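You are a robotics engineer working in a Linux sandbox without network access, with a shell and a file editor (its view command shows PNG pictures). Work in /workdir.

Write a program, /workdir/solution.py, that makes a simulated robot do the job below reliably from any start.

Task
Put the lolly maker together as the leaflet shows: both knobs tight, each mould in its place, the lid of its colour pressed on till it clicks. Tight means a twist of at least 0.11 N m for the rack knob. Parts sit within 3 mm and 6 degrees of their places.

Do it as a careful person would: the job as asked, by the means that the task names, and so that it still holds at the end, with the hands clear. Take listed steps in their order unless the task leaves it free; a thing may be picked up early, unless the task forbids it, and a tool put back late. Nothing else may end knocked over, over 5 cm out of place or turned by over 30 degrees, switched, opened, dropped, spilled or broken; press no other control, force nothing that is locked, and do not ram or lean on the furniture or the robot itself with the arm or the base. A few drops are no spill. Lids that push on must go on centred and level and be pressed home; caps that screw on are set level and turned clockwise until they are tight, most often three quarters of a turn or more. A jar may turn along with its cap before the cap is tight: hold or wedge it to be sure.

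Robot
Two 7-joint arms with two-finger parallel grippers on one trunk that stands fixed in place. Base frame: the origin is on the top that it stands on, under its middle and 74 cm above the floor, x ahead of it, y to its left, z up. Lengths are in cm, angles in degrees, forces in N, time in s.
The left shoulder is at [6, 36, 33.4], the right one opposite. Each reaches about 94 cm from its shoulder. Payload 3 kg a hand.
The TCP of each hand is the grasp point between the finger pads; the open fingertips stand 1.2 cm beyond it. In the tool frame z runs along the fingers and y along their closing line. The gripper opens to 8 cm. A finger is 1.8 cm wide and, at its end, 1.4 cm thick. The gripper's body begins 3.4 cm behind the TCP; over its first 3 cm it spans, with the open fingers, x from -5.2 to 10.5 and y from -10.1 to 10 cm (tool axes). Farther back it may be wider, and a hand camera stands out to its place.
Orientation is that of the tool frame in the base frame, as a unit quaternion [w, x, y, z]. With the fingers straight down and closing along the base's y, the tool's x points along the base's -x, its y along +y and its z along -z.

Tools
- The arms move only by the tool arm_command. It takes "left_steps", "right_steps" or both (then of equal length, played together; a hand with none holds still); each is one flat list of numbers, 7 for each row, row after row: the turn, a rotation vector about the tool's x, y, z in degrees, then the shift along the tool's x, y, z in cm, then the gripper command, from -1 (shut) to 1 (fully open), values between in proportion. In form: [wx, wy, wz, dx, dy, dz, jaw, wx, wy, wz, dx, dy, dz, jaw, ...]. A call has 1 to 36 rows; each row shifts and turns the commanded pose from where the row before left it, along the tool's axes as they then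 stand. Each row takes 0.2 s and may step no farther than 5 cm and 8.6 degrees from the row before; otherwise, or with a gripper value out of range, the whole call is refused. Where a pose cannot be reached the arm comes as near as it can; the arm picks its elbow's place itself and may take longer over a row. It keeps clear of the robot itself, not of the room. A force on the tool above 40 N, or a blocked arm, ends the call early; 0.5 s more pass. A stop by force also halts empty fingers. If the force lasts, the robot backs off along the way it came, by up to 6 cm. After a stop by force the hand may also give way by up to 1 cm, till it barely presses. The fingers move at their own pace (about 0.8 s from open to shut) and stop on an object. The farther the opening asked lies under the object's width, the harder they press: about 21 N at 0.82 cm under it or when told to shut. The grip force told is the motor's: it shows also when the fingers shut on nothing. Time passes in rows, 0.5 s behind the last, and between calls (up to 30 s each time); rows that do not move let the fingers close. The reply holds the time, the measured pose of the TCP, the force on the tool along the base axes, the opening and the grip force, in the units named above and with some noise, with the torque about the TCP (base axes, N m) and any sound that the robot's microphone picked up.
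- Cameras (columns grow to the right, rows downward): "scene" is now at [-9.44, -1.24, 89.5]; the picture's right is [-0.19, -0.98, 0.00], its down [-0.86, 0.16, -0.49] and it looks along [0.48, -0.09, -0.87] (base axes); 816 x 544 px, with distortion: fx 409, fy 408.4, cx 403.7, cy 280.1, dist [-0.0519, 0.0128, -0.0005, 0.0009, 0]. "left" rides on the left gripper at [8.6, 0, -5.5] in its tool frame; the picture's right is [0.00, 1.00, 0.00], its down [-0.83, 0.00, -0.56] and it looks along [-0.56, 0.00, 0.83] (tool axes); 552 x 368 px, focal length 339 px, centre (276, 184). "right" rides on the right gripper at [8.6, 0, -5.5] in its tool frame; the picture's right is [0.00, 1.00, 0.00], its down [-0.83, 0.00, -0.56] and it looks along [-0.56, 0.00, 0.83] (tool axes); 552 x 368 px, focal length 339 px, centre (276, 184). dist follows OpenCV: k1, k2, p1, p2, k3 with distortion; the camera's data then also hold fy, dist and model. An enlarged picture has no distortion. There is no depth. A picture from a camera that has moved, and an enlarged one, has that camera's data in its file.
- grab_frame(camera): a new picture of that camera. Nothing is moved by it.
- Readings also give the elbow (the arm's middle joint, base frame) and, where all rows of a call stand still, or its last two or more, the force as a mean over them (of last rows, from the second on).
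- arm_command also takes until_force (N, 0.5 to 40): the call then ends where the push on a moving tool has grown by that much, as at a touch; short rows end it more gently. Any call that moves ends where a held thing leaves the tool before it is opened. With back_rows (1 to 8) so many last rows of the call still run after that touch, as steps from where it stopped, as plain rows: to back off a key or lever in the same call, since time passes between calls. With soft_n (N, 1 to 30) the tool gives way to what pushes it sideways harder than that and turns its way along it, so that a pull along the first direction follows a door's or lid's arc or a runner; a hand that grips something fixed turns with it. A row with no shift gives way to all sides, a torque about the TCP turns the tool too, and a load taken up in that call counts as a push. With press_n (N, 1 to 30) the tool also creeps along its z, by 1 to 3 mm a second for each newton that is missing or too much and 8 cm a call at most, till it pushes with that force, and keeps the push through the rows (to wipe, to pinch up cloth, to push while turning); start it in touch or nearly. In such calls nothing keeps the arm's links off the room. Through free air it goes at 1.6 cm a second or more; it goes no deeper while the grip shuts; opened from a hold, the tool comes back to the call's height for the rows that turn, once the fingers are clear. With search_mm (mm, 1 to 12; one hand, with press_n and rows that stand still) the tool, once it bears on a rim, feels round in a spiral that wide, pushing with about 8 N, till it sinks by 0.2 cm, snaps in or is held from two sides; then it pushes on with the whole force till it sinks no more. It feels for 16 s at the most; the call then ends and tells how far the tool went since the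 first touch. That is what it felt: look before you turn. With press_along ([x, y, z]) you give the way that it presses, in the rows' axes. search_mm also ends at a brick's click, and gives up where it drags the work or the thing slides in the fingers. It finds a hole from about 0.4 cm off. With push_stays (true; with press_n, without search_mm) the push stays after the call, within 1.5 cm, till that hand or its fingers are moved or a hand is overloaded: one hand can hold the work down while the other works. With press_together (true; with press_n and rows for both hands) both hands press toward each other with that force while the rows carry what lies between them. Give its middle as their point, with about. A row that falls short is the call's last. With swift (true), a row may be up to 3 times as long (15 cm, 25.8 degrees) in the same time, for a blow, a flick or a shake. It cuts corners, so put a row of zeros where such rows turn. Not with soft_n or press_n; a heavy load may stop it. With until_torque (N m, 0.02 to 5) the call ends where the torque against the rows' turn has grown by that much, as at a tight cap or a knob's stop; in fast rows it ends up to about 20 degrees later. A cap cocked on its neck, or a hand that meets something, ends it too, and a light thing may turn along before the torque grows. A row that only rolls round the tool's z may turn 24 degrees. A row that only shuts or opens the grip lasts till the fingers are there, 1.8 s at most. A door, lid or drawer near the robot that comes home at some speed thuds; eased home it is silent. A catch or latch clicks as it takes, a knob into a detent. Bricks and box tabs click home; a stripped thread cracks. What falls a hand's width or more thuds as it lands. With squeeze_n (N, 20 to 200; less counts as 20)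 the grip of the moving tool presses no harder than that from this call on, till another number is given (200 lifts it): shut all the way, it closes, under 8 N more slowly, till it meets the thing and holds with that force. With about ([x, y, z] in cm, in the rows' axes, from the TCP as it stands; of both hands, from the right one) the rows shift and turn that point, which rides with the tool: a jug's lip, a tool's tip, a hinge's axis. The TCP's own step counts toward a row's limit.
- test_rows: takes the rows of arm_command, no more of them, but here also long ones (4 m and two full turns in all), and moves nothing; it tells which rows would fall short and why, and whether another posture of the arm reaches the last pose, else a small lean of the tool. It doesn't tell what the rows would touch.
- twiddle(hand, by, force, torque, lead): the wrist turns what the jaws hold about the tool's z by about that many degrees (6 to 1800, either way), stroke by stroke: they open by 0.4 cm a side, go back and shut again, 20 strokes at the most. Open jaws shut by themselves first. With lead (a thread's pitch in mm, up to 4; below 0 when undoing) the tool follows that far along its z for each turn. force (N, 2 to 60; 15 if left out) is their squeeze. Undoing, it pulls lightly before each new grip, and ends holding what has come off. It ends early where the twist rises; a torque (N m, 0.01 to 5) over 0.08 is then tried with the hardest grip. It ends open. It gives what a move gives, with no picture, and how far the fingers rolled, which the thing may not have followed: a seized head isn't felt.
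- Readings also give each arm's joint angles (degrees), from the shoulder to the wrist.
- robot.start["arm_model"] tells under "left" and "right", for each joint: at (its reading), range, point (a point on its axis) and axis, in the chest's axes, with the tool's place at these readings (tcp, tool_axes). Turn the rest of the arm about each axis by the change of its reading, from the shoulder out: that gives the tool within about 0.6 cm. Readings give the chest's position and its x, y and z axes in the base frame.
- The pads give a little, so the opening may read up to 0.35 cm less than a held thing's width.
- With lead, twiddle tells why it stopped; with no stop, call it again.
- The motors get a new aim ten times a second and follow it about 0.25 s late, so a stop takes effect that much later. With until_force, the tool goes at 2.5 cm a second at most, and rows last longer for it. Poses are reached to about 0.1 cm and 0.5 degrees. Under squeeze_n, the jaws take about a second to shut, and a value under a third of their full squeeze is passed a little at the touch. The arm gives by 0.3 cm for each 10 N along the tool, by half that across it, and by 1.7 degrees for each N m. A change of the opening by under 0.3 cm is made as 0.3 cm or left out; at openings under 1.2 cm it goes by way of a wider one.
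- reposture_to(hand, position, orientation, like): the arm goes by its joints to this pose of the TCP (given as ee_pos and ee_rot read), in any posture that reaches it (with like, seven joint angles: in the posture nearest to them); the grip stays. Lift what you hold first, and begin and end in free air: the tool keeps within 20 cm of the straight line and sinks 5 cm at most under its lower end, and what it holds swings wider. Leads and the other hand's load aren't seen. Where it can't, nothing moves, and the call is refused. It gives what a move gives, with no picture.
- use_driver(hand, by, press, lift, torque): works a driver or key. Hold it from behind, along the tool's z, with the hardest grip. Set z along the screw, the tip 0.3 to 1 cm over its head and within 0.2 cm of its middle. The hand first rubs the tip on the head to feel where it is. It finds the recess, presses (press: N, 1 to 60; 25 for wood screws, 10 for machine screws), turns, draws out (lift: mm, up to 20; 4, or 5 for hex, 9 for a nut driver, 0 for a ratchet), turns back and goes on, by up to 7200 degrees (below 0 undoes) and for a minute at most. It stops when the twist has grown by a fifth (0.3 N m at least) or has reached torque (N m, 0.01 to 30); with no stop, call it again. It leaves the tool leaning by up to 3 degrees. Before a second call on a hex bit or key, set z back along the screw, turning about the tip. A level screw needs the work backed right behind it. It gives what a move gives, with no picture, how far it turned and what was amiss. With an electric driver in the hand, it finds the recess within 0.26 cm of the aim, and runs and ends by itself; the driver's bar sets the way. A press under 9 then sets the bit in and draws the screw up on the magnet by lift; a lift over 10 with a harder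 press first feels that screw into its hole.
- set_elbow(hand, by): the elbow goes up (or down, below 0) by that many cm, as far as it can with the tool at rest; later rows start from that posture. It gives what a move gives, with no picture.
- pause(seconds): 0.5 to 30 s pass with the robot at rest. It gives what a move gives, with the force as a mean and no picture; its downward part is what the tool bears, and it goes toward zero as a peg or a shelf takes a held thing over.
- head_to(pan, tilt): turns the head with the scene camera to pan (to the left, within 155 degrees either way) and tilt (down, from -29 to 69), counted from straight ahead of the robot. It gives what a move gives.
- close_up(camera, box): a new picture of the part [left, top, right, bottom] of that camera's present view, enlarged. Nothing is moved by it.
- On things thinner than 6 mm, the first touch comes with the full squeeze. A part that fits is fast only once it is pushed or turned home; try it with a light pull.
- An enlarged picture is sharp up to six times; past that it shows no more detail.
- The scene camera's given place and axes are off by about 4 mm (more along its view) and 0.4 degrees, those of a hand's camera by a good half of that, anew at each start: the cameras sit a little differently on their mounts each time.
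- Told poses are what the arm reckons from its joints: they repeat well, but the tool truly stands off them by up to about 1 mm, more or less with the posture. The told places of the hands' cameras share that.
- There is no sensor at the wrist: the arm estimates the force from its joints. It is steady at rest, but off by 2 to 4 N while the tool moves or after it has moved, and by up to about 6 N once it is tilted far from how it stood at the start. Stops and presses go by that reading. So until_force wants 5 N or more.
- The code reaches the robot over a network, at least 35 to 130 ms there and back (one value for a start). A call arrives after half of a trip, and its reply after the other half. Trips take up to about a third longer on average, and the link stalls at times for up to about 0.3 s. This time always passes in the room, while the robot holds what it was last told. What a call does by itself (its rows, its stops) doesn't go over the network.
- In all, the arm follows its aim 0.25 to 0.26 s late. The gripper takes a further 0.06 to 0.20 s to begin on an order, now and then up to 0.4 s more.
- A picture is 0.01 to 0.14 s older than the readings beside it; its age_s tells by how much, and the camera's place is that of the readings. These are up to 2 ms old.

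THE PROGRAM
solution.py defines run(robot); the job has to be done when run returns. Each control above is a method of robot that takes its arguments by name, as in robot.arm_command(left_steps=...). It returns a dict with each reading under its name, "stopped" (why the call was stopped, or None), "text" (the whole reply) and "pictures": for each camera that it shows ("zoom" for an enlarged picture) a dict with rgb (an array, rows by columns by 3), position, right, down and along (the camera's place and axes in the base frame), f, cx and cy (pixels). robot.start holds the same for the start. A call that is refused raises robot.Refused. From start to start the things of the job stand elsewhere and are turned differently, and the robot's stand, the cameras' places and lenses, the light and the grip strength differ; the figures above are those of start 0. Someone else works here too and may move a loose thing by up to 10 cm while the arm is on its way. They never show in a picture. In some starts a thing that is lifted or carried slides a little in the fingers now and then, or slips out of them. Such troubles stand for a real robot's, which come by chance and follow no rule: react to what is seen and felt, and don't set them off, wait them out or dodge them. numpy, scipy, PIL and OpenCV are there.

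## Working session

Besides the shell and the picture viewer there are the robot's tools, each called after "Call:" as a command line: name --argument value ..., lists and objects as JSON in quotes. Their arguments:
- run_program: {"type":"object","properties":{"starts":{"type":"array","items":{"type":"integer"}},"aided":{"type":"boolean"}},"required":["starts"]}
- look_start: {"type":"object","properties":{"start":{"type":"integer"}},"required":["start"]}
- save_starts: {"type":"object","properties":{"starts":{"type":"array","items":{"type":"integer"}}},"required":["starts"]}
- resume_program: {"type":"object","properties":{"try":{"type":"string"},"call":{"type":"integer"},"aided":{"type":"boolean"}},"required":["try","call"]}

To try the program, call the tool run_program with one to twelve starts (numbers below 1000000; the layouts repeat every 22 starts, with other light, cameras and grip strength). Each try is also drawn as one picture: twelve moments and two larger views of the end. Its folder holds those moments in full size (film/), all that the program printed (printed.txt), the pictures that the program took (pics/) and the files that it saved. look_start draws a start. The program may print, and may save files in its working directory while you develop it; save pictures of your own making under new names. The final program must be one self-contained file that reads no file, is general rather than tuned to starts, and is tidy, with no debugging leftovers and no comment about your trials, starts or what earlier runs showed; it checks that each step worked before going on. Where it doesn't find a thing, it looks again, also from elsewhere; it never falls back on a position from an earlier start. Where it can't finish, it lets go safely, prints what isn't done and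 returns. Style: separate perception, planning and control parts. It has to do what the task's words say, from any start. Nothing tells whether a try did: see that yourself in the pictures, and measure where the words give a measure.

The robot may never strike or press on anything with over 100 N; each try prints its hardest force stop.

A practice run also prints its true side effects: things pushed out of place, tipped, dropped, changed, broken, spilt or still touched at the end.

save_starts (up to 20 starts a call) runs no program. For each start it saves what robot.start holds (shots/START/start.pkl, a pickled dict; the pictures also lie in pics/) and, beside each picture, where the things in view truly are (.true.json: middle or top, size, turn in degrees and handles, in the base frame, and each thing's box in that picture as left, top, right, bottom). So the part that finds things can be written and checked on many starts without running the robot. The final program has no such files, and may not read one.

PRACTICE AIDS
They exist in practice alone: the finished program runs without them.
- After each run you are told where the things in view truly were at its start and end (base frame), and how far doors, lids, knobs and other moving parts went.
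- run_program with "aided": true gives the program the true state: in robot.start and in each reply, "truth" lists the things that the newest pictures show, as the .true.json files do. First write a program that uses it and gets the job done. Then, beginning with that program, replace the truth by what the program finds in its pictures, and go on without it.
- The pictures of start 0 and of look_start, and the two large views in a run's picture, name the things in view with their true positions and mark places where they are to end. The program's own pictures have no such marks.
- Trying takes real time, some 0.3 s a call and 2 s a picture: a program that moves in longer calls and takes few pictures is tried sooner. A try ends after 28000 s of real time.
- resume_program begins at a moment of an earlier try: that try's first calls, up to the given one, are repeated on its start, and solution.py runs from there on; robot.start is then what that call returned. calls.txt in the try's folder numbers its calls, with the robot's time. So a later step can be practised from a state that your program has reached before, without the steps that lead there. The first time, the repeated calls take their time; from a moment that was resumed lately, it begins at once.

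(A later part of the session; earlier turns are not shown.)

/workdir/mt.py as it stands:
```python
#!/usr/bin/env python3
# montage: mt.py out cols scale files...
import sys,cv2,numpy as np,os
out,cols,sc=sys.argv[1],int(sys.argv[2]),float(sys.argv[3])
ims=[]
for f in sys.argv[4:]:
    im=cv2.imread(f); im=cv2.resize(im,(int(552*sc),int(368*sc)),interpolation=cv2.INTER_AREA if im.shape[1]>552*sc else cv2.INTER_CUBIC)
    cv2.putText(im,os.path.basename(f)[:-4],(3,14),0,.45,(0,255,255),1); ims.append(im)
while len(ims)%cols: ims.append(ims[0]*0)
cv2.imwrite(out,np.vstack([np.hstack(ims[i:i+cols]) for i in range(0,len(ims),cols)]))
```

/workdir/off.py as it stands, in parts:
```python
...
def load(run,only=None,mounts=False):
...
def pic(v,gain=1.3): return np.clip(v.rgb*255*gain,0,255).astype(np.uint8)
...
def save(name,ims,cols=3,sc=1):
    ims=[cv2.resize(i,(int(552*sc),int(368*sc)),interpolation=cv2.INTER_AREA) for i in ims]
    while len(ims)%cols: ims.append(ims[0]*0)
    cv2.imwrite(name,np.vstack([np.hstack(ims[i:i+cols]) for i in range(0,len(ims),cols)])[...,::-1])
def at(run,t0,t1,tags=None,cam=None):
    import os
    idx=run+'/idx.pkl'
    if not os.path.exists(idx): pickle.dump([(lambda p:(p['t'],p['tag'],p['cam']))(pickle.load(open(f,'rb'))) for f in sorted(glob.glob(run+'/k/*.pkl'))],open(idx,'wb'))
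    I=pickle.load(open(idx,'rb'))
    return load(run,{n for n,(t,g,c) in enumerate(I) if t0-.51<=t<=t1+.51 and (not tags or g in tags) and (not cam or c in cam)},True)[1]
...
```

```bash
cd /workdir; ls runs | tail -30; for s in 108 143; do echo == $s; grep -n "rolled\|closed\|STOP\|screw\|TROUBLE" runs/034_start$s/log.txt | cut -c1-190 | head -90 | tail -70; done
```

```text
027_start94
027_start96
027_start97
027_start98
027_start99
028_start47
028_start88
028_start97
028_start99
029_start101
029_start102
029_start103
029_start104
029_start105
029_start106
029_start121
030_start101
030_start103
030_start105
030_start121
031_start105
032_start121
033_start121
034_start107
034_start108
034_start114
034_start117
034_start123
034_start124
034_start143
== 108
96:[370]     rolled 2.44 [0.04, 0.01, -0.02] [-0.8, 0.7, -1.4] [-0.1, -0.5, 1.2] 0.02 [-14.0, 31.0, 52.0, 141.0, -54.0, 30.0, -100.0]
97:[371]     rolled 2.44 [0.01, -0.01, -0.04] [-1.6, -3.0, 0.3] [-0.1, -0.2, 1.5] -0.09 [-4.0, 25.0, 43.0, 143.0, -44.0, 25.0, -50.0]
98:[372]     rolled 2.44 [0.05, -0.02, -0.04] [-1.7, -1.8, -0.7] [0.7, 0.8, 1.9] -0.11 [6.0, 22.0, 35.0, 144.0, -34.0, 22.0, -1.0]
99:[374]     rolled 2.44 [0.0, -0.03, -0.06] [-0.6, 0.3, -0.2] [0.9, -0.4, 0.8] -0.1 [19.0, 19.0, 24.0, 145.0, -24.0, 19.0, 48.0]
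100:[375]     rolled 2.44 [0.03, 0.02, -0.03] [0.0, -0.9, 0.3] [0.8, -0.9, 1.3] 0.03 [31.0, 17.0, 13.0, 145.0, -13.0, 18.0, 96.0]
101:[380]   closed right gap 2.55 for 2.62 force [-1.4, 0.0, -0.6]
102:[381]     rolled 2.55 [0.09, -0.02, 0.04] [-1.4, -1.1, -0.1] [0.4, -1.5, 1.2] -0.09 [-14.0, 31.0, 53.0, 141.0, -55.0, 30.0, -99.0]
103:[383]     rolled 2.55 [0.06, -0.02, 0.03] [-2.0, -1.6, -0.4] [1.3, -0.2, 1.5] -0.04 [-4.0, 25.0, 44.0, 142.0, -44.0, 25.0, -50.0]
104:[384]     rolled 2.52 [0.03, -0.05, 0.0] [-2.5, -3.3, 0.4] [1.7, 0.3, 1.4] -0.12 [7.0, 21.0, 34.0, 144.0, -33.0, 22.0, -2.0]
105:[385]     rolled 2.44 [0.06, 0.04, 0.01] [-2.6, -1.1, -0.7] [1.7, 0.4, 1.5] -0.27 [20.0, 19.0, 23.0, 145.0, -23.0, 20.0, 47.0]
106:[386]     rolled 2.44 [0.03, 0.02, -0.01] [-2.0, 0.8, 0.6] [0.5, -1.0, 1.5] -0.14 [30.0, 17.0, 14.0, 145.0, -14.0, 18.0, 96.0]
107:[392]   closed right gap 2.55 for 2.62 force [-0.7, -0.3, -0.4]
108:[393]     rolled 2.55 [0.05, 0.0, -0.03] [-1.1, -0.4, -1.0] [0.3, -1.1, 1.5] 0.02 [-14.0, 31.0, 53.0, 141.0, -55.0, 30.0, -101.0]
109:[394]     rolled 2.55 [0.03, -0.02, -0.05] [-1.2, -0.1, -0.6] [0.3, -1.3, 1.5] -0.09 [-4.0, 25.0, 44.0, 142.0, -45.0, 25.0, -51.0]
110:[396]     rolled 2.55 [0.02, -0.03, -0.03] [-1.1, 0.3, -1.5] [0.3, -1.0, 1.4] -0.13 [7.0, 21.0, 34.0, 144.0, -34.0, 21.0, -3.0]
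111:[397]     rolled 2.55 [0.03, -0.01, -0.07] [-1.5, -0.5, 0.4] [1.1, -0.4, 1.6] -0.04 [18.0, 19.0, 25.0, 145.0, -25.0, 19.0, 47.0]
112:[399]     rolled 2.55 [0.03, 0.02, -0.03] [-1.3, 0.2, 1.3] [1.3, -0.1, 1.6] 0.01 [30.0, 18.0, 14.0, 145.0, -13.0, 19.0, 94.0]
113:[406]   closed right gap 2.6 for 2.62 force [-0.3, 0.8, 0.2]
114:[407]     rolled 2.6 [0.02, 0.03, -0.04] [-1.1, -1.5, -0.1] [1.2, -0.3, 1.6] -0.13 [-15.0, 32.0, 54.0, 141.0, -55.0, 31.0, -101.0]
115:[408]     rolled 2.6 [-0.01, -0.01, -0.06] [-0.7, -3.1, -1.4] [1.4, 0.3, 1.5] -0.21 [-5.0, 26.0, 45.0, 142.0, -45.0, 26.0, -51.0]
116:[410]     rolled 2.6 [-0.04, -0.05, -0.07] [0.0, -0.6, 0.4] [1.2, -0.1, 1.4] -0.02 [7.0, 21.0, 35.0, 144.0, -34.0, 22.0, -3.0]
117:[411]     rolled 2.6 [-0.02, -0.01, -0.09] [-2.0, -0.4, -0.4] [1.9, 0.9, 1.5] -0.1 [17.0, 19.0, 26.0, 144.0, -24.0, 20.0, 47.0]
118:[412]     rolled 2.6 [0.0, -0.01, -0.1] [-1.6, -0.5, -1.6] [1.0, -0.6, 1.5] 0.03 [30.0, 18.0, 15.0, 145.0, -13.0, 18.0, 95.0]
119:[418]   closed right gap 2.58 for 2.62 force [-1.1, -1.6, -0.5]
120:[419]     rolled 2.58 [0.01, -0.02, -0.03] [-2.0, -1.9, 1.4] [1.1, -0.7, 1.3] -0.11 [-15.0, 32.0, 54.0, 141.0, -55.0, 31.0, -101.0]
121:[420]     rolled 2.58 [0.01, -0.01, -0.04] [-1.6, 0.0, -1.6] [1.2, -0.7, 1.4] -0.11 [-5.0, 26.0, 45.0, 142.0, -44.0, 26.0, -51.0]
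122:[422]     rolled 2.58 [0.0, 0.0, -0.05] [-2.0, -0.1, -1.0] [1.3, -0.7, 1.4] -0.02 [5.0, 22.0, 36.0, 144.0, -35.0, 22.0, -2.0]
123:[423]     rolled 2.58 [0.01, -0.01, -0.06] [-0.8, -0.3, -1.1] [0.8, -0.3, 2.3] -0.12 [17.0, 19.0, 25.0, 144.0, -24.0, 20.0, 46.0]
124:[424]     rolled 2.58 [0.01, 0.0, -0.08] [-1.2, 0.1, 1.7] [1.4, -0.7, 1.3] -0.07 [30.0, 18.0, 14.0, 145.0, -13.0, 19.0, 94.0]
125:[430]   closed right gap 2.44 for 2.62 force [-0.9, -1.4, -1.0]
126:[431]     rolled 2.44 [-0.05, 0.01, -0.06] [1.3, 0.0, -2.4] [1.0, -0.3, 1.9] -0.02 [-15.0, 32.0, 54.0, 141.0, -55.0, 31.0, -100.0]
127:[432]     rolled 2.44 [0.0, 0.02, -0.07] [-2.8, -1.7, 1.2] [2.4, 1.4, 0.6] -0.13 [-5.0, 26.0, 45.0, 142.0, -44.0, 26.0, -51.0]
128:[433]     rolled 2.44 [-0.04, -0.01, -0.11] [-1.9, -0.4, -3.1] [2.5, 1.8, 1.0] -0.07 [5.0, 22.0, 36.0, 144.0, -35.0, 22.0, -1.0]
129:[434]     rolled 2.44 [-0.06, 0.01, -0.05] [-1.6, 1.1, -1.0] [2.9, 1.1, 1.1] 0.29 [17.0, 19.0, 26.0, 144.0, -24.0, 20.0, 46.0]
130:[436]     rolled 2.49 [0.01, -0.01, -0.08] [0.8, -2.0, -1.5] [0.2, 2.0, 0.6] -0.09 [30.0, 18.0, 14.0, 145.0, -13.0, 18.0, 96.0]
131:[444]   closed right gap 2.58 for 2.62 force [-1.3, 1.1, 2.3]
132:[446]     rolled 2.46 [0.05, 0.0, -0.08] [-1.9, 0.0, -0.2] [0.7, 0.9, 0.7] -0.17 [-15.0, 32.0, 54.0, 141.0, -56.0, 31.0, -100.0]
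133:[447]     rolled 2.49 [-0.02, -0.05, -0.09] [-4.4, 0.6, -1.0] [2.4, 3.6, 2.1] 0.41 [-6.0, 26.0, 45.0, 142.0, -46.0, 26.0, -51.0]
134:[449]     arm_command STOP stopped in row 3 (right hand): the held thing left the tool 
135:[449]     rolled 0.0 [-0.39, -0.73, -0.28] [-2.4, -2.3, 0.9] [1.6, 0.5, 1.0] 0.06 [6.0, 21.0, 35.0, 145.0, -35.0, 22.0, -2.0]
136:[458]   closed right gap 0.0 for 2.62 force [1.2, -1.5, -2.2]
137:[461] TROUBLE the right hand has missed the knob 
187:[533]   closed left gap 2.49 for 2.62 force [1.6, 1.0, 0.3]
197:[561]     arm_command STOP stopped in row 3 (left hand): the force on the tool changed by as much as was asked 
199:[562]     arm_command STOP stopped in row 2 (left hand): the force on the tool changed by as much as was asked 
201:[568]     arm_command STOP stopped in row 3 (left hand): the force on the tool changed by as much as was asked 
203:[569]     arm_command STOP stopped in row 3 (left hand): the force on the tool changed by as much as was asked 
205:[574]     arm_command STOP stopped in row 3 (left hand): the force on the tool changed by as much as was asked 
207:[575]     arm_command STOP stopped in row 2 (left hand): the force on the tool changed by as much as was asked 
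209:[581]     arm_command STOP stopped in row 3 (left hand): the force on the tool changed by as much as was asked 
211:[582]     arm_command STOP stopped in row 2 (left hand): the force on the tool changed by as much as was asked 
213:[587]     arm_command STOP stopped in row 4 (left hand): the force on the tool changed by as much as was asked 
215:[588]     arm_command STOP stopped in row 3 (left hand): the force on the tool changed by as much as was asked 
217:[594]     arm_command STOP stopped in row 3 (left hand): the force on the tool changed by as much as was asked 
219:[595]     arm_command STOP stopped in row 2 (left hand): the force on the tool changed by as much as was asked 
221:[600]     arm_command STOP stopped in row 3 (left hand): the force on the tool changed by as much as was asked 
223:[602]     arm_command STOP stopped in row 2 (left hand): the force on the tool changed by as much as was asked 
231:[618]   closed left gap 2.55 for 2.62 force [1.6, 0.9, 0.8]
232:[618] screw right [1.61, 18.7, 49.57, 135.32, -25.21, 34.94, -37.86] [-46.25, 17.89, 62.26, 141.1, -29.21, 33.86, -91.8]
235:[629]   closed right gap 2.58 for 2.62 force [-0.6, 1.7, -3.1]
236:[633]   closed right gap 2.46 for 2.62 force [-1.9, 1.0, -1.5]
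237:[634]     rolled 2.44 [0.0, 0.01, 0.03] [-2.3, -1.1, -0.7] [0.8, 0.0, 0.5] 0.1 [-4.0, 38.0, 53.0, 131.0, -54.0, 37.0, -118.0]
238:[636]     rolled 2.44 [-0.05, 0.04, 0.02] [-1.7, -1.2, -2.3] [2.0, 0.6, 0.8] 0.22 [4.0, 32.0, 44.0, 132.0, -45.0, 32.0, -68.0]
239:[637]     rolled 2.6 [-0.05, -0.07, -0.03] [-5.4, -3.5, -0.5] [3.5, 1.9, 1.4] 0.13 [14.0, 28.0, 35.0, 133.0, -34.0, 28.0, -19.0]
240:[638]     rolled 2.58 [0.01, -0.03, -0.03] [-1.8, -1.9, -0.5] [3.8, 0.0, 0.9] 0.04 [24.0, 25.0, 26.0, 134.0, -25.0, 25.0, 31.0]
241:[640]     rolled 2.46 [0.02, -0.02, -0.01] [1.4, -1.0, 0.0] [1.0, 0.1, 1.9] -0.17 [37.0, 23.0, 14.0, 135.0, -14.0, 23.0, 80.0]
242:[646]   closed right gap 2.44 for 2.62 force [-2.8, 1.3, -0.5]
243:[647]     rolled 2.55 [0.0, 0.12, -0.04] [-1.1, 2.9, -2.1] [1.0, -1.5, 1.2] 0.29 [-2.0, 37.0, 50.0, 131.0, -52.0, 36.0, -104.0]
247:[655] TROUBLE no knob for it is to be found 
275:[707]   closed left gap 0.0 for 2.62 force [0.4, 0.5, 1.8]
== 143
85:[327]     rolled 2.56 [0.02, -0.03, -0.02] [-3.2, -2.5, -0.3] [-1.8, -3.3, 0.4] 0.05 [14.0, 26.0, 36.0, 137.0, -36.0, 26.0, -65.0]
86:[328]     rolled 2.56 [-0.06, 0.01, -0.02] [-3.7, -0.6, -0.3] [-1.3, -3.3, -0.3] 0.1 [25.0, 23.0, 26.0, 138.0, -26.0, 23.0, -16.0]
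87:[329]     rolled 2.56 [-0.05, 0.02, -0.05] [-4.2, -1.5, -1.2] [0.6, -2.3, -0.2] 0.02 [37.0, 21.0, 16.0, 139.0, -15.0, 22.0, 33.0]
88:[330]     rolled 2.56 [-0.01, 0.0, -0.07] [-2.5, 1.0, -0.1] [0.6, -2.8, 0.0] 0.1 [49.0, 20.0, 5.0, 139.0, -5.0, 21.0, 81.0]
89:[336]   closed right gap 2.59 for 2.62 force [-0.5, 0.4, -0.6]
90:[337]     rolled 2.59 [0.07, -0.02, 0.03] [-1.3, 0.0, -0.4] [-1.7, -4.0, -0.4] 0.11 [6.0, 29.0, 43.0, 136.0, -44.0, 29.0, -102.0]
91:[338]     rolled 2.59 [0.03, -0.02, 0.02] [-1.9, -2.0, 0.3] [-1.7, -3.3, 0.9] 0.12 [17.0, 25.0, 34.0, 137.0, -33.0, 25.0, -53.0]
92:[339]     rolled 2.59 [-0.04, -0.05, -0.01] [-2.6, -0.2, -0.4] [-0.6, -3.1, -0.1] 0.08 [29.0, 22.0, 23.0, 138.0, -23.0, 22.0, -4.0]
93:[340]     rolled 2.59 [-0.03, -0.05, -0.02] [-5.5, -0.5, -0.7] [0.3, -3.2, -0.4] -0.03 [41.0, 21.0, 13.0, 139.0, -12.0, 21.0, 44.0]
94:[341]     rolled 2.59 [-0.01, -0.01, -0.04] [-0.3, 0.8, -0.3] [-0.2, -3.2, 0.5] 0.09 [53.0, 20.0, 2.0, 139.0, -2.0, 21.0, 93.0]
95:[347]   closed right gap 2.48 for 2.62 force [-1.1, 0.7, -0.4]
96:[348]     rolled 2.48 [0.07, -0.06, 0.06] [-1.4, 1.2, -0.4] [-1.7, -4.2, -0.2] -0.08 [6.0, 29.0, 44.0, 136.0, -44.0, 29.0, -100.0]
97:[349]     rolled 2.48 [0.03, -0.04, 0.04] [-1.3, -0.9, -0.1] [-1.3, -3.2, 0.0] 0.11 [17.0, 25.0, 34.0, 137.0, -34.0, 25.0, -51.0]
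98:[350]     rolled 2.48 [-0.03, -0.06, 0.02] [-4.8, -0.8, 0.2] [-1.3, -3.1, -0.2] -0.01 [28.0, 22.0, 24.0, 138.0, -23.0, 23.0, -2.0]
99:[351]     rolled 2.48 [-0.02, -0.04, 0.01] [-5.4, -1.2, -0.1] [0.1, -2.7, -0.4] 0.07 [40.0, 21.0, 13.0, 139.0, -13.0, 21.0, 46.0]
100:[352]     rolled 2.48 [0.01, 0.02, -0.02] [-1.8, 1.3, -1.3] [0.3, -2.9, 0.1] -0.05 [52.0, 20.0, 2.0, 139.0, -2.0, 21.0, 95.0]
101:[358]   closed right gap 2.59 for 2.62 force [-1.1, 0.6, -1.5]
102:[359]     rolled 2.59 [0.02, 0.02, 0.01] [0.9, -1.4, -0.6] [-1.8, -3.3, -0.9] 0.03 [7.0, 29.0, 43.0, 136.0, -44.0, 29.0, -100.0]
103:[360]     rolled 2.59 [-0.01, -0.05, 0.0] [-2.1, -0.3, -1.0] [-2.0, -3.4, -0.3] -0.05 [17.0, 25.0, 33.0, 137.0, -33.0, 25.0, -51.0]
104:[362]     rolled 2.59 [-0.03, -0.05, -0.01] [-4.7, -1.0, -0.9] [-1.0, -3.0, -1.1] 0.07 [28.0, 22.0, 23.0, 138.0, -23.0, 23.0, -2.0]
105:[363]     rolled 2.59 [-0.02, -0.06, -0.03] [-5.1, 0.4, -0.8] [0.7, -2.9, -1.0] 0.08 [40.0, 21.0, 13.0, 139.0, -12.0, 21.0, 46.0]
106:[364]     rolled 2.59 [0.0, -0.02, -0.02] [-1.4, 0.4, -0.1] [0.4, -3.2, -1.3] 0.06 [52.0, 20.0, 2.0, 139.0, -2.0, 21.0, 95.0]
107:[369]   closed right gap 2.63 for 2.62 force [-0.9, 1.0, 0.0]
108:[370]     rolled 2.63 [0.02, -0.03, -0.04] [-1.3, 0.5, 1.1] [-1.7, -3.7, -0.7] 0.02 [7.0, 29.0, 43.0, 136.0, -43.0, 29.0, -100.0]
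109:[372]     rolled 2.63 [0.03, -0.05, 0.0] [-2.1, -0.4, 0.3] [-0.8, -3.6, -1.5] 0.15 [17.0, 25.0, 33.0, 138.0, -33.0, 25.0, -51.0]
110:[373]     rolled 2.63 [0.0, -0.04, 0.01] [-4.4, -0.5, -0.3] [-0.2, -3.2, -1.0] 0.08 [29.0, 22.0, 23.0, 138.0, -22.0, 23.0, -2.0]
111:[374]     rolled 2.63 [0.0, -0.02, -0.03] [-2.0, -0.9, -0.3] [0.8, -3.6, -1.1] 0.03 [41.0, 21.0, 12.0, 139.0, -12.0, 21.0, 46.0]
112:[375]     rolled 2.63 [-0.01, -0.03, -0.03] [-1.3, 1.0, -1.1] [-1.5, -3.4, 0.1] 0.1 [53.0, 20.0, 2.0, 139.0, -2.0, 21.0, 95.0]
113:[382]   closed right gap 2.63 for 2.62 force [-0.2, 0.7, -0.5]
114:[383]     rolled 2.63 [-0.03, -0.02, 0.01] [1.5, 0.9, 0.8] [-1.8, -4.2, -0.5] 0.13 [6.0, 29.0, 44.0, 136.0, -44.0, 29.0, -99.0]
115:[384]     rolled 2.63 [-0.06, -0.04, -0.01] [0.0, 1.1, -1.6] [-1.6, -4.0, -0.5] -0.04 [17.0, 25.0, 34.0, 138.0, -34.0, 25.0, -50.0]
116:[385]     rolled 2.63 [-0.06, -0.05, -0.02] [-1.5, 0.2, -0.1] [-1.2, -4.0, -0.9] 0.02 [28.0, 22.0, 24.0, 138.0, -23.0, 22.0, -2.0]
117:[386]     rolled 2.63 [-0.08, -0.03, -0.04] [-1.6, 0.1, -0.5] [-1.6, -3.7, -0.5] 0.06 [40.0, 21.0, 13.0, 139.0, -12.0, 21.0, 47.0]
118:[388]     rolled 2.63 [-0.07, -0.01, -0.06] [-0.6, 1.6, 0.9] [-1.2, -4.2, -0.8] 0.07 [52.0, 20.0, 2.0, 139.0, -2.0, 20.0, 95.0]
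119:[393]   closed right gap 2.52 for 2.62 force [-1.7, 1.6, 0.0]
120:[394]     rolled 2.48 [-0.02, -0.03, -0.04] [-1.3, 0.6, 0.2] [-1.6, -4.1, -1.0] 0.07 [6.0, 29.0, 43.0, 136.0, -43.0, 29.0, -100.0]
121:[395]     rolled 2.48 [-0.04, -0.05, -0.06] [-1.8, -0.1, 0.1] [-1.5, -4.2, -1.1] 0.16 [17.0, 25.0, 33.0, 138.0, -33.0, 25.0, -51.0]
122:[396]     rolled 2.45 [-0.08, -0.07, -0.1] [-2.6, 0.2, -0.5] [-1.8, -4.0, -1.8] 0.08 [29.0, 22.0, 23.0, 138.0, -22.0, 22.0, -2.0]
123:[398]     rolled 2.45 [-0.08, -0.05, -0.1] [-3.1, 0.1, -0.7] [-1.7, -3.8, -0.8] 0.08 [41.0, 21.0, 12.0, 139.0, -12.0, 21.0, 46.0]
124:[399]     rolled 2.45 [-0.05, -0.08, -0.1] [-2.3, 0.3, 0.1] [-1.5, -4.2, -0.9] 0.08 [53.0, 20.0, 2.0, 139.0, -2.0, 20.0, 95.0]
125:[404]   closed right gap 2.56 for 2.62 force [-1.7, 0.8, 0.0]
126:[405]     rolled 2.56 [-0.04, -0.07, 0.01] [0.7, 0.8, -0.5] [-2.0, -4.0, -1.8] 0.1 [6.0, 30.0, 44.0, 136.0, -44.0, 29.0, -99.0]
127:[406]     rolled 2.52 [-0.06, -0.07, -0.04] [-1.4, -0.7, 0.3] [-1.8, -4.0, -0.7] 0.14 [16.0, 25.0, 34.0, 138.0, -34.0, 25.0, -50.0]
128:[408]     rolled 2.48 [-0.03, -0.09, -0.02] [-1.5, -0.4, -0.9] [-1.6, -3.7, -1.1] 0.05 [28.0, 22.0, 24.0, 138.0, -23.0, 23.0, -1.0]
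129:[409]     rolled 2.59 [-0.08, -0.04, -0.06] [-2.3, 0.7, -1.7] [-0.4, -1.7, -1.2] 0.04 [40.0, 21.0, 14.0, 139.0, -12.0, 21.0, 47.0]
130:[410]     arm_command STOP stopped in row 3 (right hand): the held thing left the tool 
131:[410]     rolled 0.0 [-0.06, 0.01, 0.03] [-1.6, -0.3, -0.5] [0.7, -1.1, -1.0] -0.01 [52.0, 20.0, 3.0, 139.0, -2.0, 21.0, 95.0]
132:[413]     arm_command STOP stopped in row 6 (right hand): the force on the tool passed its limit at 46 N (the readings are from after the stop) 
133:[418]   closed right gap 0.0 for 2.62 force [-16.1, -8.3, -0.1]
134:[422] TROUBLE the right hand has missed the knob 
166:[483]     arm_command STOP stopped in row 10 (left hand): the force on the tool changed by as much as was asked 
168:[484]     arm_command STOP stopped in row 3 (left hand): the force on the tool changed by as much as was asked 
170:[484] TROUBLE the left hand is stopped on its way in 
200:[521]     arm_command STOP stopped in row 10 (left hand): the force on the tool changed by as much as was asked 
202:[522]     arm_command STOP stopped in row 3 (left hand): the force on the tool changed by as much as was asked 
204:[522] TROUBLE the left hand is stopped on its way in 
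236:[558]     arm_command STOP stopped in row 11 (left hand): the force on the tool changed by as much as was asked 
238:[559]     arm_command STOP stopped in row 3 (left hand): the force on the tool changed by as much as was asked 
240:[559] TROUBLE the left hand is stopped on its way in 
273:[599]   closed left gap 2.56 for 2.62 force [-0.4, -1.9, -0.8]
278:[605] TROUBLE the stand is not where it was 
325:[647]     arm_command STOP stopped in row 19 (left hand): the force on the tool changed by as much as was asked 
327:[648]     arm_command STOP stopped in row 7 (left hand): the force on the tool changed by as much as was asked 
329:[650]     arm_command STOP stopped in row 3 (left hand): the force on the tool changed by as much as was asked 
357:[682] TROUBLE the stand cannot be held 
380:[706] TROUBLE the stand cannot be held 
403:[722] TROUBLE the stand cannot be held 
426:[739] TROUBLE the stand cannot be held 
449:[755] TROUBLE the stand cannot be held 
472:[771] TROUBLE the stand cannot be held 
```

```bash
cd /workdir; ls runs/034_start143 runs/034_start143/film; ls runs/034_start143/k | wc -l; sed -n 128,170p runs/034_start143/log.txt | cut -c1-220; grep -n "41[0-9]\.\|40[5-9]\." runs/034_start143/calls.txt | cut -c1-250 | head -20
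```

```text
runs/034_start143:
calls.txt
film
film.png
k
log.txt
pics
printed.txt
solution.py
truth.pkl

runs/034_start143/film:
00_0s.png
01_36s.png
02_82s.png
03_111s.png
04_163s.png
05_255s.png
06_392s.png
07_524s.png
08_605s.png
09_664s.png
10_739s.png
11_772s.png
106
[408]     rolled 2.48 [-0.03, -0.09, -0.02] [-1.5, -0.4, -0.9] [-1.6, -3.7, -1.1] 0.05 [28.0, 22.0, 24.0, 138.0, -23.0, 23.0, -1.0]
[409]     rolled 2.59 [-0.08, -0.04, -0.06] [-2.3, 0.7, -1.7] [-0.4, -1.7, -1.2] 0.04 [40.0, 21.0, 14.0, 139.0, -12.0, 21.0, 47.0]
[410]     arm_command STOP stopped in row 3 (right hand): the held thing left the tool 
[410]     rolled 0.0 [-0.06, 0.01, 0.03] [-1.6, -0.3, -0.5] [0.7, -1.1, -1.0] -0.01 [52.0, 20.0, 3.0, 139.0, -2.0, 21.0, 95.0]
[413]     arm_command STOP stopped in row 6 (right hand): the force on the tool passed its limit at 46 N (the readings are from after the stop) 
[418]   closed right gap 0.0 for 2.62 force [-16.1, -8.3, -0.1]
[422] TROUBLE the right hand has missed the knob 
[457]   stand [0.1, -0.05, -0.0] 0.83 sup 0.04 0.66
[457]   large rack [50.59, 11.92, 4.0] 36.0 0.4000000059604645 -> [49.84, 11.87, 5.33] 38.98 0.3 0.8
[457]   large rack [46.09, 8.92, 4.0] 48.0 0.3199999928474426 -> [45.54, 8.41, 5.47] 42.03 0.22 0.71
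[457]   large rack [46.09, 11.92, 4.0] 129.0 0.3100000023841858 -> [45.77, 12.4, 5.02] 129.27 0.16 0.87
[457]   large holders [71.59, 22.42, 0.0] 45.0 0.4099999964237213 -> [71.39, 22.56, 0.0] 45.03 0.64 0.31
[457]   large tray [27.09, -22.08, 0.0] 45.0 0.5299999713897705 -> [26.96, -21.95, 0.0] 45.03 0.95 0.68
[457]   stock holders [71.37, 22.56, 0.01] tilt 0.0 head 44.96
[457]   stock tray [71.37, 22.56, 0.01] tilt 0.0 head 44.96
[457]   stock tray [26.9, -21.94, 0.0] tilt 0.0 head 44.99
[457]   stock red mould [28.29, -35.96, 4.1] tilt 0.0 head 54.84
[457]   stock red mould [28.94, -27.94, 4.09] tilt 0.0 head 0.11
[457]   stock red lid [71.4, 22.56, 5.46] tilt 0.0 head 117.99
[457]   stock red lid [66.11, 27.85, 5.45] tilt 0.0 head 18.58
[457]   stock yellow lid [76.7, 27.85, 5.48] tilt 0.0 head 142.52
[457]   stock yellow mould [55.12, -6.38, 3.3] tilt 0.0 head 14.18
[457]   stock green mould [18.42, -38.8, 1.4] tilt 86.71 head -121.9
[457]   stock green lid [78.8, 21.73, 3.09] tilt 114.87 head 105.46
[457]   stock green mould [44.34, -15.1, 3.31] tilt 0.0 head -11.76
[457]   stock green lid [71.42, 33.15, 5.44] tilt 0.0 head 24.24
[457]   stock knob [81.32, 10.64, 0.75] tilt 0.0 head 27.46
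[457]   stock yellow mould [24.57, -0.85, 3.3] tilt 0.0 head 16.78
[457]   stock yellow lid [70.27, 13.53, 3.1] tilt 114.27 head 134.68
[457]   stock knob [57.44, 18.64, 9.27] tilt 0.0 head -119.15
[457]   stock knob [52.36, 19.59, 9.07] tilt 49.75 head 41.02
[457]   stock knob [57.73, 13.49, 8.97] tilt 48.7 head 40.59
[457]   stock knob [48.18, 17.16, 6.61] tilt 75.35 head 133.32
[457] mounted 1 loose 17
[457] STEP the left knob
[457] pick knob [57.44, 18.64, 9.27] tilt 0.0 left place 0 2.62 4.82 cost 3.1 [18.98, 15.02, -0.33, 128.8, 0.14, 36.18, -19.38]
[479]   confirm knob [57.44, 18.64, 9.27] shift 0.12 sup 0.52 0.81 share 0.42
[479]      joint [57.49, 18.68, 9.17] tilt 0.0 sup 0.64
[483]     arm_command STOP stopped in row 10 (left hand): the force on the tool changed by as much as was asked 
[483]   advance left short [-0.07, 0.05, -0.57] force [-2.3, -2.2, 0.9]
[484]     arm_command STOP stopped in row 3 (left hand): the force on the tool changed by as much as was asked 
[484]   advance left short [0.04, 0.05, -0.54] force [-3.1, -2.3, -0.4]
[484] TROUBLE the left hand is stopped on its way in 
271:271 405.3 s arm_command
272:272 406.5 s arm_command
273:273 407.7 s arm_command
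274:274 409.0 s arm_command
275:275 410.3 s arm_command
276:276 411.5 s arm_command
277:277 413.2 s arm_command
278:278 414.4 s arm_command
279:279 415.3 s arm_command
280:280 416.3 s arm_command
281:281 417.3 s arm_command
282:282 418.5 s arm_command
283:283 419.8 s arm_command
```

```bash
cd /workdir; cat off.py; cat d8.py; cat lg.sh; git log --oneline 2>/dev/null | head -5; ls
```

```text
from core import *
import pickle,glob,time
np.set_printoptions(linewidth=200,suppress=True,precision=2)
def load(run,only=None,mounts=False):
    import os
    cams={'scene':Camera('scene',.6),'left':Camera('left',.25),'right':Camera('right',.25)}; V=[]
    for n,f in enumerate(sorted(glob.glob(run+'/k/*.pkl'))):
        if only is not None and n not in only: continue
        p=pickle.load(open(f,'rb')); p['rgb']=cv2.imdecode(p['png'],1); c=cams[p['cam']]
        if mounts: c.mount=Pose(*p['mount']); c.tint=p['tint']; c.slack=.05 if norm(c.mount.p)>0 else c.slack
        v=View(p,c); m=p['mask']; v.mask_robot([Box(Pose(a,b),h) for a,b,h in m[0]] if isinstance(m[0],list) else [] if m[0] is None else hand_boxes(v.told@CAMERA_IN_TOOL.inverse(),m[0],False),*m[1:]); v.world=unpack(p.get('world')); v.tag,v.n,v.t=p['tag'],n,p['t']; V.append(v)
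    return (pickle.load(open(run+'/truth.pkl','rb')) if os.path.exists(run+'/truth.pkl') else None),V,cams
def pic(v,gain=1.3): return np.clip(v.rgb*255*gain,0,255).astype(np.uint8)
def draw(view,things,gain=1.3):
    im=np.clip(view.rgb*255*gain,0,255).astype(np.uint8).copy()
    for t in things:
        P,n=outline(t,view)
        for u,v in view.project(P):
            if 0<=u<im.shape[1]-1 and 0<=v<im.shape[0]-1: im[int(round(v)),int(round(u))]=(255,255,255) if t.kind not in('stand','leaflet') else (255,0,255)
    return im
def classes(v):
    m=v.maps; c=lambda k,col:m[k][...,None]*np.array(col)
    im=c('red',(255,0,0))+c('yellow',(255,255,0))+c('green',(0,255,0))+c('blue',(0,80,255))+c('wood',(120,70,30))+c('table',(30,70,60))+c('white',(200,200,200))+c('slate',(90,0,110))
    return (np.clip(im,0,255)*v.open[...,None]).astype(np.uint8)
def save(name,ims,cols=3,sc=1):
    ims=[cv2.resize(i,(int(552*sc),int(368*sc)),interpolation=cv2.INTER_AREA) for i in ims]
    while len(ims)%cols: ims.append(ims[0]*0)
    cv2.imwrite(name,np.vstack([np.hstack(ims[i:i+cols]) for i in range(0,len(ims),cols)])[...,::-1])
def at(run,t0,t1,tags=None,cam=None):
    import os
    idx=run+'/idx.pkl'
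    if not os.path.exists(idx): pickle.dump([(lambda p:(p['t'],p['tag'],p['cam']))(pickle.load(open(f,'rb'))) for f in sorted(glob.glob(run+'/k/*.pkl'))],open(idx,'wb'))
    I=pickle.load(open(idx,'rb'))
    return load(run,{n for n,(t,g,c) in enumerate(I) if t0-.51<=t<=t1+.51 and (not tags or g in tags) and (not cam or c in cam)},True)[1]
def tool_of(v): return v.told@CAMERA_IN_TOOL.inverse()

def unpack(d):
    if not d: return None
    w=World(); f=lambda e:e and Thing(e[0],e[1],Pose(e[2],e[3])); w.stand,w.leaflet=f(d['stand']),f(d['leaflet']); w.mounted,w.loose,w.fixtures=([*map(f,d[k])] for k in('mounted','loose','fixtures')); w.held={h:f(t) for h,t in d['held'].items()}
    w.tools={h:Pose(*e) for h,e in d['tools'].items()}; w.inhand=[w.in_hand(h,w.tools[h]) for h in w.held]; return w
def _note(self,hand,tag):
    arms=self.arms; r=arms.reply; tq=r[hand+"_torque"][2]; rolled=r.get("fingers rolled"); p=arms.pose(hand)
    T=arms.robot.grab_frame(camera=hand).get("truth") or []
    K=[t for t in T if "knob" in t["name"] and norm(vec(*t["centre"])-p.p)<4]; S=[t for t in T if "stand" in t["name"]]
    log("KNOB",tag,"rolled",rolled,"tq",tq,"handyaw",p.yaw,"gap",arms.gap(hand),"grip",r[hand+"_grip_force"],"knob",[(t["yaw"],t["centre"][2]) for t in K],"stand",[t["yaw"] for t in S],"q",arms.joints(hand).round())
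def _wind(self,hand,gap):
    arms=self.arms; grip=arms.pose(hand).shifted(-.2*Z); T=.22 if self.world.count("knob")and len(self.world.mounted)==2 else .14
    def back(): arms.set_gap(hand,gap); arms.move(hand,grip); arms.settle(hand,grip,.08,.6)
    _note(self,hand,"start T=%.2f"%T)
    for k in range(6):
        s=arms.call("twiddle",hand=hand,by=600,lead=1.0,torque=T); _note(self,hand,"tw "+(s or "")[:12]); back()
        if s: break
    arms.set_gap(hand,0); _note(self,hand,"gripped")
    for k in range(6):
        n=1 if k<3 else 3
        arms.play(hand,[[0,0,8,0,0,0,arms.jaw[hand]]]*n+arms.still_rows(hand,2)); _note(self,hand,"own %d"%(8*n))
    back(); s=arms.call("twiddle",hand=hand,by=120,lead=1.0,torque=.22); _note(self,hand,"tw120 "+(s or "")[:12]); back()
    return True
Handler.wind_down=_wind
_ls=leaflet_steps
def leaflet_steps(plan): return [s for s in _ls(plan) if s.colour in ("blue","green")]
#!/bin/bash
# lg.sh run from to  : log lines between times, without stock/large
awk -v a=$2 -v b=$3 '{t=substr($1,2)+0; if(t>=a&&t<=b)print}' /workdir/$1/log.txt | grep -v " stock \| large " | grep -v "^[^ ]* *[a-z_]* *{.stops so far[^}]*N.}$" | sed 's/-0\.0,/0,/g; s/-0\.0\]/0]/g; s/\.0,/,/g; s/, /,/g; s/   */ /g' | sed -E 's/([0-9]\.[0-9]{2})[0-9]+/\1/g' | sed 's/STOP stopped in row/STOP row/; s/the force on the tool changed by as much as was asked/force/; s/arm_command //' | cut -c1-${4:-170}
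_e.py
_m.py
_t.py
a.png
a1.py
a2.py
build.py
colstat.py
core.py
d0.py
d1.py
d2.py
d3.py
d4.py
d5.py
d6.py
d7.py
d8.py
d9.py
devhead.py
devtail.py
e1.py
e2.py
ed.py
elib.py
lay
lg.sh
lib0.py
m1.py
margins.py
meas.py
mk
mk11.txt
mk13.txt
mk15.txt
mock.py
mont.py
mt.py
o1.txt
o2.txt
off.py
pics
runs
shape.py
shots
sol_d8.py
solution.py
src
src_ctx5
start0
t1.py
t10.py
t11.py
t12.py
t13.py
t14.py
t15.py
t16.py
t17.py
t18.py
t19.py
t2.py
t20.py
t21.py
t22.py
t23.py
t3.py
t4.py
t5.py
t6.py
t7.py
t8.py
t9.py
v
```

```bash
cd /workdir; cat > _v.py <<'E'
from off import *
import sys
run,t0,t1=sys.argv[1],float(sys.argv[2]),float(sys.argv[3])
V=at(run,t0,t1)
print([(v.n,round(v.t),v.tag,v.camera.name if hasattr(v,'camera') else '') for v in V])
save('a.png',[pic(v) for v in V[:int(sys.argv[4]) if len(sys.argv)>4 else 6]],3,0.9)
E
python _v.py runs/034_start143 420 460; tail -30 runs/034_start143/printed.txt | cut -c1-250
```

```text
[(50, 434, 'survey', 'right'), (51, 439, 'survey', 'right'), (52, 444, 'survey', 'scene'), (53, 444, 'survey', 'scene'), (54, 450, 'survey', 'left'), (55, 457, 'survey', 'left')]
Trouble with the left knob: the right hand has missed the knob.
Trouble with the left knob: the left hand is stopped on its way in.
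Trouble with the left knob: the left hand is stopped on its way in.
Trouble with the left knob: the left hand is stopped on its way in.
Trouble with the left knob: the stand is not where it was.
Trouble with the left knob: the stand cannot be held.
Trouble with the left knob: the stand cannot be held.
Trouble with the left knob: the stand cannot be held.
Trouble with the left knob: the stand cannot be held.
Trouble with the left knob: the stand cannot be held.
Trouble with the left knob: the stand cannot be held.
Not done: the left knob, the right knob, the red mould at the back left, the yellow mould at the back middle, the green mould at the back right, the green mould at the front left, the red mould at the front middle, the yellow mould at the front right
```

View /workdir/a.png

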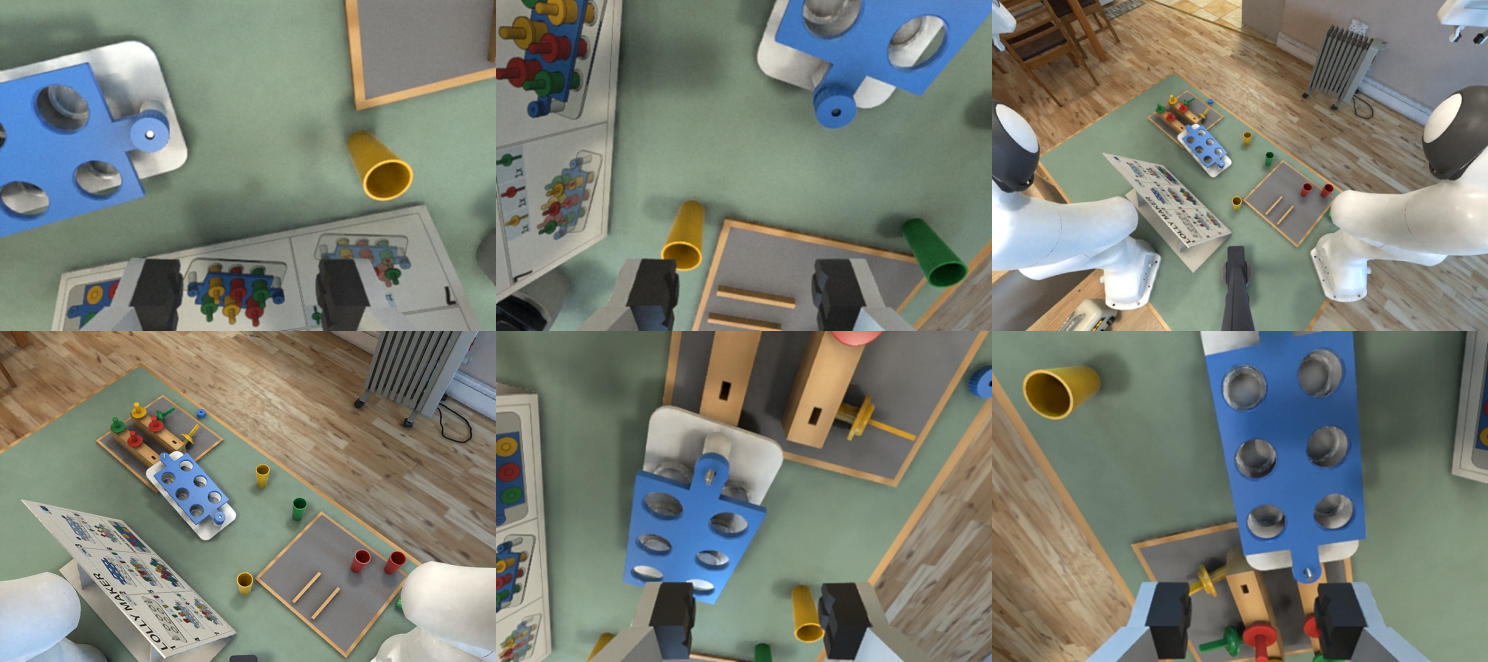

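```bash
cd /workdir; python mt.py a.png 2 0.9 runs/034_start143/film/06_392s.png runs/034_start143/film/07_524s.png; sed -n 60,84p runs/034_start143/log.txt | cut -c1-200; sed -n 283,292p runs/034_start143/calls.txt; python - <<'E'
import pickle
T=pickle.load(open('runs/034_start143/truth.pkl','rb'))
print(type(T), T if not T else str(T)[:600])
E
```

```text
[268]      joint [69.04, -0.69, 0.76] tilt 0.0 sup 0.99
[272]   advance left short [-0.06, -0.04, -0.02] force [-1.9, -2.9, -0.1]
[274]   closed left gap 2.59 for 2.62 force [-1.6, -2.8, 0.0]
[277]   held [-0.01, -0.0, -0.05] [0.0, 0.35, -0.0] sup 1.0 0.47 gap 2.59
[277] STEP the left knob
[277] place left [33.81, 3.9, 6.21] tilt 0.35 4.02 cost 1.83 [-42.75, 24.64, 86.24, 148.86, -42.46, 37.78, -117.57]
[284]   stand [0.0, -0.03, -0.01] -0.22 sup 0.97 0.34
[284]   held [0.01, 0.0, 0.05] [-0.01, -0.02, 0.0] sup 1.0 0.48 gap 2.59
[290]   advance left short [0.04, -0.05, -0.03] force [-1.1, -2.6, -1.5]
[290]   stand [0.02, -0.02, 0.01] -0.01 sup 0.94 0.3
[290]   held [-0.0, 0.0, -0.01] [-0.02, -0.5, 0.0] sup 0.95 0.47 gap 2.59
[293]     arm_command STOP stopped in row 10 (left hand): the force on the tool changed by as much as was asked 
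[293]   sunk [0.04, 0.01, 0.63] force [-1.2, -2.3, -0.7]
[297]   stand [0.0, -0.02, -0.0] 0.03 sup 0.89 0.35
[297]   seated knob [0.01, -0.02, 0.63] tilt 0.08 sup 1.0 0.64
[297] STEP the left knob
[301]   stand [-0.03, -0.03, -0.0] 0.07 sup 0.98 0.52
[306]   advance left short [-0.01, -0.01, 0.04] force [-1.0, -2.6, -1.0]
[307]   closed left gap 2.56 for 2.62 force [-0.5, -2.5, 0.7]
[307] screw right [20.37, 11.09, 33.51, 140.14, -11.85, 31.12, -19.58] [-30.12, 27.39, 55.6, 129.12, -35.89, 40.37, -105.79]
[314]   stand [0.16, 0.16, 0.01] -0.12 sup 0.89 0.59
[319]   advance right short [0.02, -0.02, 0.06] force [-0.6, 0.6, 0.8]
[320]   closed right gap 2.48 for 2.62 force [-0.4, 0.7, 0.8]
[325]   closed right gap 2.56 for 2.62 force [-0.3, 0.1, -0.3]
[326]     rolled 2.56 [0.04, 0.01, 0.0] [-0.8, -1.2, 0.2] [-1.8, -3.3, 0.3] 0.13 [4.0, 31.0, 46.0, 136.0, -47.0, 30.0, -114.0]
283 419.8 s arm_command
284 422.2 s arm_command
285 423.4 s arm_command
286 426.0 s arm_command
287 428.9 s reposture_to
288 430.6 s reposture_to
289 433.3 s reposture_to
290 434.1 s arm_command
291 434.1 s grab_frame
292 437.9 s reposture_to
<class 'NoneType'> None
```

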